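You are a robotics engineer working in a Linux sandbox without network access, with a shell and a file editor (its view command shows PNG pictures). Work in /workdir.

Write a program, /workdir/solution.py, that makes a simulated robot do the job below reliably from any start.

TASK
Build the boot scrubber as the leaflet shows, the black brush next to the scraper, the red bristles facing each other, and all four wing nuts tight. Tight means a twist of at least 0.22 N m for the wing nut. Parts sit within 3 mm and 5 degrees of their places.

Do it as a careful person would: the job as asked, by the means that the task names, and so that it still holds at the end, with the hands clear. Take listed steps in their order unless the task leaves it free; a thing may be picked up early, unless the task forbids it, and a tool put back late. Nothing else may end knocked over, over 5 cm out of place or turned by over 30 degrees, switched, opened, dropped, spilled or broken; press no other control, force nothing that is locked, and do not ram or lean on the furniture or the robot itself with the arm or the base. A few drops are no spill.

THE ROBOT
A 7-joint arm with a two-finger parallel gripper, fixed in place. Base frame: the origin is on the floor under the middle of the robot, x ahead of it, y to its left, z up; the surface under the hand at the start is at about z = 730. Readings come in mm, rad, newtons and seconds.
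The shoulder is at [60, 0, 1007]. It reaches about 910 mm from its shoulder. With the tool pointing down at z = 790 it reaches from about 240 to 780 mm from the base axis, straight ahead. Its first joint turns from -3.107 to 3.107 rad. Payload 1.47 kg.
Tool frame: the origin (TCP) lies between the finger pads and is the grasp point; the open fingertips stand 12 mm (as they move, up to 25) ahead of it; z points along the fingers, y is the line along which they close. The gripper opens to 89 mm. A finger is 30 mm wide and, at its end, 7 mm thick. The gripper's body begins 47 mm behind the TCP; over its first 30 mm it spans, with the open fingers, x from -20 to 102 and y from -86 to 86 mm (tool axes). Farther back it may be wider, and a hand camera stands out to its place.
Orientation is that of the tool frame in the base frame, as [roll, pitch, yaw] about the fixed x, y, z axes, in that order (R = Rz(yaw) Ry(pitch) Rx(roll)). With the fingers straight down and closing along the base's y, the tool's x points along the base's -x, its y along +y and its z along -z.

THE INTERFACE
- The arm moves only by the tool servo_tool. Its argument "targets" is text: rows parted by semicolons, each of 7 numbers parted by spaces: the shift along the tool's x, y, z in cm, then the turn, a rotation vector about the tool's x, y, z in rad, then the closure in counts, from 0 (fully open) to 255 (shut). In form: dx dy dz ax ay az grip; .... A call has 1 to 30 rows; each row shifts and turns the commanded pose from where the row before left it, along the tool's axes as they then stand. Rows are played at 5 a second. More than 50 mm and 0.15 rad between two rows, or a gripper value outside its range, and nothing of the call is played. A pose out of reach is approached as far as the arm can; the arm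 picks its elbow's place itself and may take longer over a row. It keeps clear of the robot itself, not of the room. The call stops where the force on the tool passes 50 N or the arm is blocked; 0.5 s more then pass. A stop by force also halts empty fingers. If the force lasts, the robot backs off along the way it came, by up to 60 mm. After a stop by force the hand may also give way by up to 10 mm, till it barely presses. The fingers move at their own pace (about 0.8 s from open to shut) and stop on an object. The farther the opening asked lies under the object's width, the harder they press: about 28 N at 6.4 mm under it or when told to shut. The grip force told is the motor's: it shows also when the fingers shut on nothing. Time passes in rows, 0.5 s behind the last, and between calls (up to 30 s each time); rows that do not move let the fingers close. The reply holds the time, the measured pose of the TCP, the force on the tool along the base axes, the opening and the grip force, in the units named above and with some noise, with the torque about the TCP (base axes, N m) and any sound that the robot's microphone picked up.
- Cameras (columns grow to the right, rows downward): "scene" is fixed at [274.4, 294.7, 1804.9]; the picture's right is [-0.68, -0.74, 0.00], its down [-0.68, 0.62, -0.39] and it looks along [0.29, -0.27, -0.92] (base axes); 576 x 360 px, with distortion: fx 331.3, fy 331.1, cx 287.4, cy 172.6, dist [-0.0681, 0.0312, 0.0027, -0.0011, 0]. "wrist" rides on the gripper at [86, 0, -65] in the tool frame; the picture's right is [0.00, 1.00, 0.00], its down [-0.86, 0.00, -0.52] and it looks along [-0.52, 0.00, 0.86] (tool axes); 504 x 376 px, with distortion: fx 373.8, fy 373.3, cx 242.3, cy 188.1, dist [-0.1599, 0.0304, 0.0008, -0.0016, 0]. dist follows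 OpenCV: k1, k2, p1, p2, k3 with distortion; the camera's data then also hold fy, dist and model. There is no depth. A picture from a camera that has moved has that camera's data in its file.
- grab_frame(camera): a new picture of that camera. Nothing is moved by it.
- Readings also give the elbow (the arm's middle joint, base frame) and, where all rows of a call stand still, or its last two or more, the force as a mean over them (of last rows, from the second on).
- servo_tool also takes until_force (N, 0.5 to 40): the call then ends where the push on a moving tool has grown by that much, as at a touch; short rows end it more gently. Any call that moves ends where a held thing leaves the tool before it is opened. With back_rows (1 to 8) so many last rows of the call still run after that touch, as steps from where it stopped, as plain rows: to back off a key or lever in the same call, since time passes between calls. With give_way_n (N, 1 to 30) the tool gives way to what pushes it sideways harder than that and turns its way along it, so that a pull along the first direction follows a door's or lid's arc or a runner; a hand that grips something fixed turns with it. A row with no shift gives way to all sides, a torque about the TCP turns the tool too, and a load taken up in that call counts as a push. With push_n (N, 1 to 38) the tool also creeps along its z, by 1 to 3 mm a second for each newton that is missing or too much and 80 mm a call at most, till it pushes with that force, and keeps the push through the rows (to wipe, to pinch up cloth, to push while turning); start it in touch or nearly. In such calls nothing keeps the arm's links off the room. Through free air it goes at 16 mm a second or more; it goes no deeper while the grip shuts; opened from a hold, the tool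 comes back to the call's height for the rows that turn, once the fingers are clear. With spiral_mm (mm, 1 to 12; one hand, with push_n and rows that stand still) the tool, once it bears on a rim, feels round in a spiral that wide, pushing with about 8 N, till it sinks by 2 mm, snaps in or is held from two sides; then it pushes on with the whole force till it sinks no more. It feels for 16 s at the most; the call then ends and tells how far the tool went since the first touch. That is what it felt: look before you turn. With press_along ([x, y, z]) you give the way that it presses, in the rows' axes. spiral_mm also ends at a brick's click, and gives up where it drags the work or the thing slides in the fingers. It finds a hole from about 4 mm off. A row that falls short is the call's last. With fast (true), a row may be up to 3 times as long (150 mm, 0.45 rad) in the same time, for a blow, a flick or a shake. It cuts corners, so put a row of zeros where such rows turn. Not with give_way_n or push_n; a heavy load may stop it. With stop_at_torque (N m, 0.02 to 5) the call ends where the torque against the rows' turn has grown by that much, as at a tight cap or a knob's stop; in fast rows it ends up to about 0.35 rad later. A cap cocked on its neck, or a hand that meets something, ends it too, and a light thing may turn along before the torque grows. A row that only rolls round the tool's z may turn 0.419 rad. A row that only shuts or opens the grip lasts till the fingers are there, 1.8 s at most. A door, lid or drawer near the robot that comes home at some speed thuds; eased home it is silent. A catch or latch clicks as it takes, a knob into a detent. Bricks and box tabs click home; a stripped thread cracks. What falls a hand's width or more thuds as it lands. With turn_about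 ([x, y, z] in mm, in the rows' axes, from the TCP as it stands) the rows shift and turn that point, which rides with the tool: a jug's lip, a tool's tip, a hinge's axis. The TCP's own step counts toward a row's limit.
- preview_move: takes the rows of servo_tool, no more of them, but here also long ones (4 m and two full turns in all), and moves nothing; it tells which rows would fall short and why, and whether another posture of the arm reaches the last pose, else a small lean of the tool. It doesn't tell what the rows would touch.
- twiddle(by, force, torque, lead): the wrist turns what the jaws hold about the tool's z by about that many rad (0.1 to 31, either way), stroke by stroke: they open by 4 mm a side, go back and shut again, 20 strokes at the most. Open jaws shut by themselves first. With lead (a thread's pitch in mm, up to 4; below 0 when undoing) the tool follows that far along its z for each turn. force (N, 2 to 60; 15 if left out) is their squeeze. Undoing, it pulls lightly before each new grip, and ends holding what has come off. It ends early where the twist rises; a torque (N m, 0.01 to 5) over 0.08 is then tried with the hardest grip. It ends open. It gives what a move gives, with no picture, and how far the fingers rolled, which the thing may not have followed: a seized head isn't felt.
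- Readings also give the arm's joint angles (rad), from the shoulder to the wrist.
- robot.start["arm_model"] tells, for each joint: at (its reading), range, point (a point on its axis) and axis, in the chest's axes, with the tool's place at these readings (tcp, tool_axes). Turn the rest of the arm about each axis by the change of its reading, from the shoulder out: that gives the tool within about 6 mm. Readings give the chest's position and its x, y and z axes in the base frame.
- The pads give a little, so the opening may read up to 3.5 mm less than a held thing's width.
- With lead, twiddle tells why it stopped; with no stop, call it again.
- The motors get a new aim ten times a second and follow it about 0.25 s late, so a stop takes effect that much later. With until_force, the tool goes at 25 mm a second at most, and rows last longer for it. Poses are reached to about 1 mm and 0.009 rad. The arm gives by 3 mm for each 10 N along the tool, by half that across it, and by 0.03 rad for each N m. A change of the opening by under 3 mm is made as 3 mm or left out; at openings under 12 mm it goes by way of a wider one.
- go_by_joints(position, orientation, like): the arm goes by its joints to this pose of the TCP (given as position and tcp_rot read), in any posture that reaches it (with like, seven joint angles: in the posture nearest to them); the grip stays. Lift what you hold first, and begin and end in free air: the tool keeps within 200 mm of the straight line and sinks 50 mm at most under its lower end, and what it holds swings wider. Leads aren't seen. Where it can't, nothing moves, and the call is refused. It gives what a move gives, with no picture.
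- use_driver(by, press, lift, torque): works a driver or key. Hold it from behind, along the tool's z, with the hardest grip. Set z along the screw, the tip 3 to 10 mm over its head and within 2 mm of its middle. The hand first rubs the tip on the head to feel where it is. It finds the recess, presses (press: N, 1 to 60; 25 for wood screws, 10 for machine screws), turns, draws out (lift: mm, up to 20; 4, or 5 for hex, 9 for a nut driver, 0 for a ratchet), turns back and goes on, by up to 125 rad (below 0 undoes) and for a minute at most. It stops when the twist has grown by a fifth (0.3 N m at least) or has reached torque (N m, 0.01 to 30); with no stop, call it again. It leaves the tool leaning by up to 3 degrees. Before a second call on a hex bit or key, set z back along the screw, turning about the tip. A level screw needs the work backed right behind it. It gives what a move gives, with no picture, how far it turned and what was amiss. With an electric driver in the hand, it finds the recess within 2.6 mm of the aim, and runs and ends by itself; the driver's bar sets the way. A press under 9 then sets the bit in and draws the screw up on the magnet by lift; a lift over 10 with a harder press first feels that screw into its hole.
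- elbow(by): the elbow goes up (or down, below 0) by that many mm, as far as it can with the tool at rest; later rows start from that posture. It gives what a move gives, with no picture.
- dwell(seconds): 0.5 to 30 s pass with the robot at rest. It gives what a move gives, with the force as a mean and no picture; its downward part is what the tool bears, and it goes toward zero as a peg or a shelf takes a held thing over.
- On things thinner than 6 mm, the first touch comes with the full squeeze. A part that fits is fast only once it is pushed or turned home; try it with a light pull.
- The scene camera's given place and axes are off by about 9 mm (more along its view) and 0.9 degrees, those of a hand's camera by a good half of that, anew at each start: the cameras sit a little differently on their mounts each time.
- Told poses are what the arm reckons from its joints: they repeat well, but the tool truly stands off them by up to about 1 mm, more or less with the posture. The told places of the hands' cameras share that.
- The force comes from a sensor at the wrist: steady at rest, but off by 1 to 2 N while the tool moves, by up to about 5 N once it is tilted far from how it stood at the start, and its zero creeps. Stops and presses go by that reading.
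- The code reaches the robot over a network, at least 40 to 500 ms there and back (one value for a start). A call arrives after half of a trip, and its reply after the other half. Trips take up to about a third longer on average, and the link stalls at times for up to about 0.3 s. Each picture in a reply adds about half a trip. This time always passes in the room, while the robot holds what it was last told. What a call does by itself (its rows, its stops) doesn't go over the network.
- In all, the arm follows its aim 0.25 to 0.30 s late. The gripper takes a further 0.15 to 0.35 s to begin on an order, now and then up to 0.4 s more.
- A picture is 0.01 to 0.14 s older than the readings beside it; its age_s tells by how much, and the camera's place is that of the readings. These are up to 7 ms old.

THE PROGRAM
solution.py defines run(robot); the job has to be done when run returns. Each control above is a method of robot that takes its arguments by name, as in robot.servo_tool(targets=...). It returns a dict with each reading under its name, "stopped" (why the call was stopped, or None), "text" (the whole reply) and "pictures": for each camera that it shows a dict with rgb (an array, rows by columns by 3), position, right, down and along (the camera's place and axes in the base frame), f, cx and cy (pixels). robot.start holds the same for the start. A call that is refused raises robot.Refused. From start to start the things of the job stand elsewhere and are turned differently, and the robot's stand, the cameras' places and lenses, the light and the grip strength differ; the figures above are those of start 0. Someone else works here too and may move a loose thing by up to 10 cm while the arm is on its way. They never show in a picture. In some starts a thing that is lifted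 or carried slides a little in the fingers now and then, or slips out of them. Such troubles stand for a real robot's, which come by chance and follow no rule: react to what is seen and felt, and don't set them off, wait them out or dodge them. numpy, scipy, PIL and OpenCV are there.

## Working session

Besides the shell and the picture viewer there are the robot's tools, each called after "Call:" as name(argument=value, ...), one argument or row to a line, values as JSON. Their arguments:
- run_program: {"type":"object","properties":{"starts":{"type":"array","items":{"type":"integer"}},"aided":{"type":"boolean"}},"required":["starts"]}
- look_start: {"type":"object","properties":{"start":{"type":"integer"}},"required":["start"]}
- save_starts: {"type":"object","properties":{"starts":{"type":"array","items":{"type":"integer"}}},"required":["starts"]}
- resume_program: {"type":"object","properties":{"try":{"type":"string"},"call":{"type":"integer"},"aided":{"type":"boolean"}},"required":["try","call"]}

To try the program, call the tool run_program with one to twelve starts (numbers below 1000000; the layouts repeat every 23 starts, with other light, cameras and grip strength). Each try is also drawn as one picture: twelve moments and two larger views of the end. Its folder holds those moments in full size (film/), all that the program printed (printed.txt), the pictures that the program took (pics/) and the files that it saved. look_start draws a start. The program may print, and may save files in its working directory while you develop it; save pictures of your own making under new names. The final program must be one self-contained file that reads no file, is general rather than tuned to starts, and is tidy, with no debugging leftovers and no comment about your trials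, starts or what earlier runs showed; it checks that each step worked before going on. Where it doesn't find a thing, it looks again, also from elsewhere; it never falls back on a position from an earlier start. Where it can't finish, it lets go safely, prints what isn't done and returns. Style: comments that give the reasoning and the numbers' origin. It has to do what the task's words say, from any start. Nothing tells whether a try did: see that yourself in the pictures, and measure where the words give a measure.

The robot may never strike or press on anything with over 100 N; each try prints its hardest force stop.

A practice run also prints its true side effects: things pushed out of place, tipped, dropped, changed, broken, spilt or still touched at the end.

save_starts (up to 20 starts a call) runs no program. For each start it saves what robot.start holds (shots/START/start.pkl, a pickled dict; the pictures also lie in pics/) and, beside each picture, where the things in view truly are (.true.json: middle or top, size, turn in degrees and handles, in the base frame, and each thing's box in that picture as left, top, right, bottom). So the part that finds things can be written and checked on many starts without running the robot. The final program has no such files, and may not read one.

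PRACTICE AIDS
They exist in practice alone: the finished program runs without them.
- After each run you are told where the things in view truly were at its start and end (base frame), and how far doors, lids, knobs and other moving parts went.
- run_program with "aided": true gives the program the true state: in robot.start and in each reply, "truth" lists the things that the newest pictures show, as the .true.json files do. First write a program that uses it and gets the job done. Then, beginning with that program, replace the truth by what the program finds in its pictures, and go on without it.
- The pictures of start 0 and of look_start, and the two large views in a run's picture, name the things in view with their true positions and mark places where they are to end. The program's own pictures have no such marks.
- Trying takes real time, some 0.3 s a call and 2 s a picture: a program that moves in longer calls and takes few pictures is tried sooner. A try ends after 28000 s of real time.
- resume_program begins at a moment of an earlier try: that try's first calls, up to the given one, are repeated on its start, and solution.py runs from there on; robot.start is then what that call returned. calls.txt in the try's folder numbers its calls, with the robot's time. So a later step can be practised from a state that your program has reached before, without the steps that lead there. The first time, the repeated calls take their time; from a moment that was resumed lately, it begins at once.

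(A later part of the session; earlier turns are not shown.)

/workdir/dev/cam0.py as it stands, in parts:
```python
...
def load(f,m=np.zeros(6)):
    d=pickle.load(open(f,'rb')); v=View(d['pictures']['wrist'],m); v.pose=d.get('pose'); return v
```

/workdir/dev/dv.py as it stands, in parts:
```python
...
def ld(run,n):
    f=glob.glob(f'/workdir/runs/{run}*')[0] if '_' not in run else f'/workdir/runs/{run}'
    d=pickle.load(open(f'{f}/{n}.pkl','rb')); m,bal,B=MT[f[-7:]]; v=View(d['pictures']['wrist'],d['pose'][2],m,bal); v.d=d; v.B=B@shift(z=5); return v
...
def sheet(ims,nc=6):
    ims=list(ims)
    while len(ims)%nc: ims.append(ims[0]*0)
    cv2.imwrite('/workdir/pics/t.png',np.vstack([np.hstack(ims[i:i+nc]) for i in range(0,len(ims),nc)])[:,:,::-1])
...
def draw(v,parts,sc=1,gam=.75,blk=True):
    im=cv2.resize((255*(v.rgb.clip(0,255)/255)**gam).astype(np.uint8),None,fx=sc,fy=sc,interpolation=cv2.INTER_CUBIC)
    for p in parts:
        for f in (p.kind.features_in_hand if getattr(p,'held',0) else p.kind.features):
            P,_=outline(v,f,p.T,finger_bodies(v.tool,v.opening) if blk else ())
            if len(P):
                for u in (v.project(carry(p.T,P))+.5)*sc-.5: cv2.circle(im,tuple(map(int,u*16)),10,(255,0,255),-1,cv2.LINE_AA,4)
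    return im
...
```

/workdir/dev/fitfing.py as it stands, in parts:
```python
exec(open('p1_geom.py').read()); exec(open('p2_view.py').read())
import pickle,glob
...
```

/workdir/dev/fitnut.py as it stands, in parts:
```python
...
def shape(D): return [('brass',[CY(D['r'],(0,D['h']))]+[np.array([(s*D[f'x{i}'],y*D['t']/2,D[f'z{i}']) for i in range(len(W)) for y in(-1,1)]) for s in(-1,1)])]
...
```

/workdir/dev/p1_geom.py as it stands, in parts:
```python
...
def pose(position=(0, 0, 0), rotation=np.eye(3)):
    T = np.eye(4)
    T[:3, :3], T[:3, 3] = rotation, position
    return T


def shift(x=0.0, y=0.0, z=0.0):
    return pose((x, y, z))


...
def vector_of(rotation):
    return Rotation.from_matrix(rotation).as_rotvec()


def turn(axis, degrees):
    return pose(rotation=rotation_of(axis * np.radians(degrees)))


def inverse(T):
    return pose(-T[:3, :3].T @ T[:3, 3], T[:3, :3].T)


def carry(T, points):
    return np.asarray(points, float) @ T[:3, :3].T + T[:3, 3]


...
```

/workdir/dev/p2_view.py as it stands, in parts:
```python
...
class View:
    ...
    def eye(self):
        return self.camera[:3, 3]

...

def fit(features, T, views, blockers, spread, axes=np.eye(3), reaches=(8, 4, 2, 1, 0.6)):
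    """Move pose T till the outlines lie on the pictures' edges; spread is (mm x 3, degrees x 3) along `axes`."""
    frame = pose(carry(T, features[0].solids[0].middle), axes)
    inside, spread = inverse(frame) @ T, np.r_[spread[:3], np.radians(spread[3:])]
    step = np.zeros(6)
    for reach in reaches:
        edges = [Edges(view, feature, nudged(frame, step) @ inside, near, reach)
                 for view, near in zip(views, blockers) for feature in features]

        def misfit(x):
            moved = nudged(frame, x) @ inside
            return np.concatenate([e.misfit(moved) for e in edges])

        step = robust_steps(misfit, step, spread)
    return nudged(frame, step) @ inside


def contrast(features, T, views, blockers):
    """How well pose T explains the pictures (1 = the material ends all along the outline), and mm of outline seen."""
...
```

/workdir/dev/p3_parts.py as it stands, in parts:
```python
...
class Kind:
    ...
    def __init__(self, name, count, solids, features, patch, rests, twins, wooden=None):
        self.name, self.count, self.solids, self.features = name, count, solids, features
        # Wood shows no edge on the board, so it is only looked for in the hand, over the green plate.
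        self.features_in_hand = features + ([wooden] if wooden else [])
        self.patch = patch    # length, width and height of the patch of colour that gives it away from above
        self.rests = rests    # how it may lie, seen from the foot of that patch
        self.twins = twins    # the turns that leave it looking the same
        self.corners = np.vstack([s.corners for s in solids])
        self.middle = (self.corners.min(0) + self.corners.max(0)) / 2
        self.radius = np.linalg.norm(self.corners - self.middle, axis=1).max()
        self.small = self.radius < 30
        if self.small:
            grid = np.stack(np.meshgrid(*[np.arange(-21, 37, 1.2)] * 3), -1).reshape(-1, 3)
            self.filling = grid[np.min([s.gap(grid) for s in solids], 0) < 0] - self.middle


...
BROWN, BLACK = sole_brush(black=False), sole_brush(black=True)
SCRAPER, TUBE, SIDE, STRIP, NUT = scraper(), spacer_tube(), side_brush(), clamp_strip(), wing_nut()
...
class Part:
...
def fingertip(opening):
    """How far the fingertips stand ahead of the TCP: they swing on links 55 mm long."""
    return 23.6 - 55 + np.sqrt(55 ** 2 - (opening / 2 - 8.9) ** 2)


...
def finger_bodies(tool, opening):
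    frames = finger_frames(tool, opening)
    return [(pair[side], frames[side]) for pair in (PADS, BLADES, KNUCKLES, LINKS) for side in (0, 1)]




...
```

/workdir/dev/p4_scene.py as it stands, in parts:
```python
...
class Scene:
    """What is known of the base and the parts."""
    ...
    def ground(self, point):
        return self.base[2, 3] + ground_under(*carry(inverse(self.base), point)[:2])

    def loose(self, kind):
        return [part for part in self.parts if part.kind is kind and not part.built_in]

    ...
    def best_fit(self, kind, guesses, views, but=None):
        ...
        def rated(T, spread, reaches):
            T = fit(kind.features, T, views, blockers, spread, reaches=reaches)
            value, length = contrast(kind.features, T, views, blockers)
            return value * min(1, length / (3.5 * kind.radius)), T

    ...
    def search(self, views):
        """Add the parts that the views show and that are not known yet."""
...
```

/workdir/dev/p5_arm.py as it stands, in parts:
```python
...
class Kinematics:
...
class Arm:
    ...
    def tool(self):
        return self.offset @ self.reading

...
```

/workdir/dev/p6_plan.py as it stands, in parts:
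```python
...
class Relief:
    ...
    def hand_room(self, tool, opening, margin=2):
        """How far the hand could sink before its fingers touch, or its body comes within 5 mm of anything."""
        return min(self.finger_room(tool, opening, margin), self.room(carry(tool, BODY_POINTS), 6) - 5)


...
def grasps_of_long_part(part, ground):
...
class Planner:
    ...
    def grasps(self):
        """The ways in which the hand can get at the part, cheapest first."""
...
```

```bash
cd /workdir/dev; python3 - <<'E'
s=open('p2_view.py').read()
s=s.replace('''def fit(features, T, views, blockers, spread, axes=np.eye(3), reaches=(8, 4, 2, 1, 0.6)):
    """Move pose T till the outlines lie on the pictures' edges; spread is (mm x 3, degrees x 3) along `axes`."""
    frame = pose(carry(T, features[0].solids[0].middle), axes)
''','''def fit(features, T, views, blockers, spread, frame, reaches):
    """Move pose T till the outlines lie on the pictures' edges; spread is (mm x 3, degrees x 3) in `frame`."""
''')
open('p2_view.py','w').write(s)
s=open('p4_scene.py').read()
s=s.replace("T = fit(kind.features, T, views, blockers, spread, reaches=reaches)","T = fit(kind.features, T, views, blockers, spread, pose(carry(T, kind.features[0].solids[0].middle)), reaches)")
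s+='''

def pose_in_hand(kind, held, view, spread):
    """A held part's pose in the tool frame, measured anew, and its contrast. It may have slid or pivoted on the pads."""
    fingers, pads = [finger_bodies(view.tool, view.opening)], shift(z=fingertip(view.opening) - 5)

    def rated(guess, reaches):
        T = fit(kind.features_in_hand, view.tool @ guess, [view], fingers, spread, view.tool @ pads, reaches)
        value, length = contrast(kind.features_in_hand, T, [view], fingers)
        return inverse(view.tool) @ T, value * min(1, length / (1.5 * kind.radius))

    best = rated(held, (3, 2, 1, 0.6))
    if best[1] < 0.65:
        slid = [pads @ shift(x, 0, z) @ turn(Y, pitch) @ inverse(pads) @ held
                for x, z in ((0, 0), (-6, 0), (6, 0), (0, 5)) for pitch in (0, -10, 10, -25, 25)]
        other = rated(max((rated(guess, (6, 3, 1.5)) for guess in slid), key=lambda r: r[1])[0], (2, 1, 0.6))
        best = other if other[1] > best[1] + 0.08 else best
    return best
'''
open('p4_scene.py','w').write(s)
s=open('p3_parts.py').read()
s=s.replace("        self.small = self.radius < 30\n","        self.small = self.radius < 30\n")
open('p3_parts.py','w').write(s)
E
cat > t_.py <<'E'
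from dv import *
import time
K=Kinematics(pickle.load(open('../shots/0/start.pkl','rb')))
V=[ld(f'008_start3',n) for n in 'o0 o1 o2 o3 o4 o5 o6'.split()]
S=Scene(V[0].B); S.search(V); B=S.base
p=S.loose(STRIP)[0]; P=Planner(S,K,p); G=P.grasps(); print(len(G))
for g in list(grasps_of_long_part(p,S.ground(p.middle)))[:3]: print(g.tool[:3,3],P.everything.hand_room(g.tool,g.opening),P.others.hand_room(g.tool,g.width))
# in hand
ims=[]
for k,pre,T0 in ((BROWN,'b',shift(634,-309,741)@turn(Z,90)),(SCRAPER,'s',shift(573,-309,741)@turn(Z,90)),(TUBE,'t',shift(524,27,741)),(SIDE,'r',shift(698,245,741)@turn(Z,180)@shift(y=-13.5)),(STRIP,'p',shift(698,163,750))):
    v=ld('010',pre+'1'); held=inverse(v.tool)@T0; held[1,3]={'r':-13.5*held[1,1]}.get(pre,0); h0=held
    for i in (2,3,4):
        v=ld('010',pre+str(i)); t=time.time(); held,val=pose_in_hand(k,held,v,np.array([3,.5,2,.7,3,.7])); print(k.name,i,held[:3,3],np.degrees(vector_of(held[:3,:3]@h0[:3,:3].T)),round(val,2),'%.1f'%(time.time()-t))
        q=Part(k,v.tool@held); q.held=1
        if i>2: ims.append(draw(v,[q]))
sheet(ims,4)
E
python3 t_.py
```

```text
0
[661.54  61.9  772.1 ] -29.454193634440344 -29.454193634440344
[661.54  61.9  772.1 ] -29.454193634440344 -29.454193634440344
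[661.01  61.9  770.88] -22.493395662878697 -22.493395662878697
brown sole brush 2 [-0.78 -0.21 28.82] [-0.04  1.66 -0.03] 0.4 0.5
brown sole brush 3 [ 0.6  -0.31 29.99] [-0.31  3.09  0.34] 0.65 0.5
brown sole brush 4 [ 1.14 -0.45 31.89] [-0.3   3.39  0.17] 0.7 0.0
scraper 2 [-3.48  0.03 52.07] [ 0.1  -3.93  0.36] 0.96 0.0
scraper 3 [-5.31 -0.14 52.68] [-0.08 -5.63  0.47] 0.91 0.0
scraper 4 [-5.27 -0.3  52.63] [-0.05 -5.67  0.63] 0.85 0.0
spacer tube 2 [-0.45  0.06 41.05] [-0.01 -0.67 -0.  ] 0.68 0.0
spacer tube 3 [-0.54  0.07 41.09] [-0.02 -0.81 -0.01] 0.83 0.0
spacer tube 4 [-0.41  0.06 41.  ] [-0.   -0.81 -0.02] 0.81 0.0
side brush 2 [  0.04 -13.16  35.07] [-0.15 -0.46 -0.34] 0.76 0.0
side brush 3 [  0.43 -12.83  34.98] [-0.72 -0.32 -0.36] 0.86 0.0
side brush 4 [  0.97 -12.71  34.83] [-0.93  0.32 -0.38] 0.9 0.0
clamp strip 2 [ 1.3  -0.02 22.7 ] [-0.   -0.52  0.21] 0.93 0.0
clamp strip 3 [ 0.15  0.   22.72] [-0.01 -0.37  0.17] 0.93 0.0
clamp strip 4 [ 1.34  0.01 22.7 ] [ 0.03 -0.36  0.19] 0.9 0.0
```

View /workdir/pics/t.png

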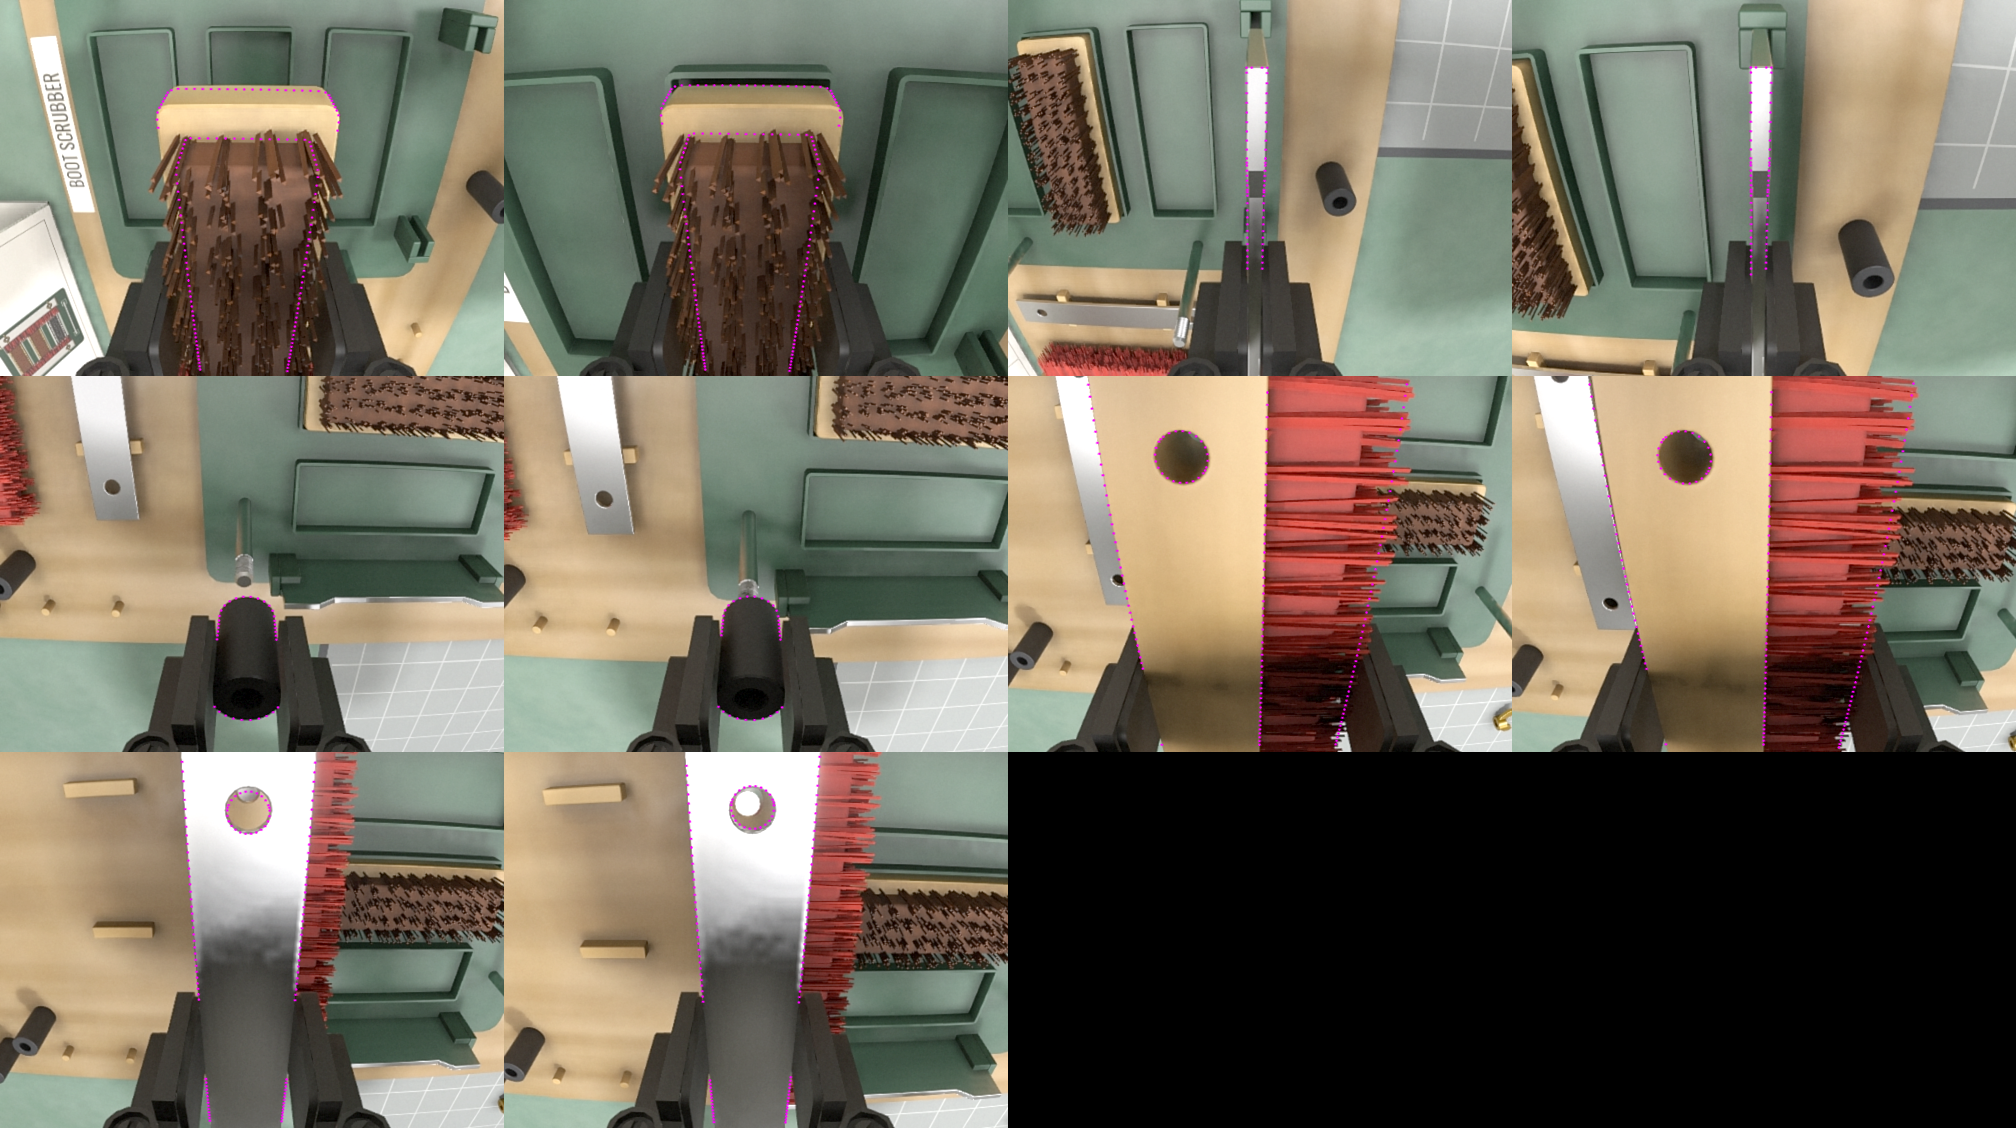

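```bash
cd /workdir; ls runs/010_start0/film runs/005_start0/film; python3 - <<'E'
import cv2,glob,numpy as np
F=sorted(glob.glob('runs/010_start0/film/*'))
ims=[cv2.imread(f) for f in F]; print([i.shape for i in ims][:3])
s=[cv2.resize(i,(960,int(960*i.shape[0]/i.shape[1])),interpolation=cv2.INTER_CUBIC) for i in (ims[2],ims[7],ims[9],ims[10])]
cv2.imwrite('pics/t.png',np.vstack([np.hstack(s[:2]),np.hstack(s[2:])]))
E
```

```text
runs/005_start0/film:
00_0s.png
01_16s.png
02_38s.png
03_59s.png
04_78s.png
05_99s.png
06_111s.png
07_131s.png
08_157s.png
09_186s.png
10_220s.png
11_252s.png

runs/010_start0/film:
00_0s.png
01_17s.png
02_33s.png
03_53s.png
04_71s.png
05_89s.png
06_100s.png
07_119s.png
08_141s.png
09_176s.png
10_209s.png
11_242s.png
[(400, 640, 3), (400, 640, 3), (400, 640, 3)]
```

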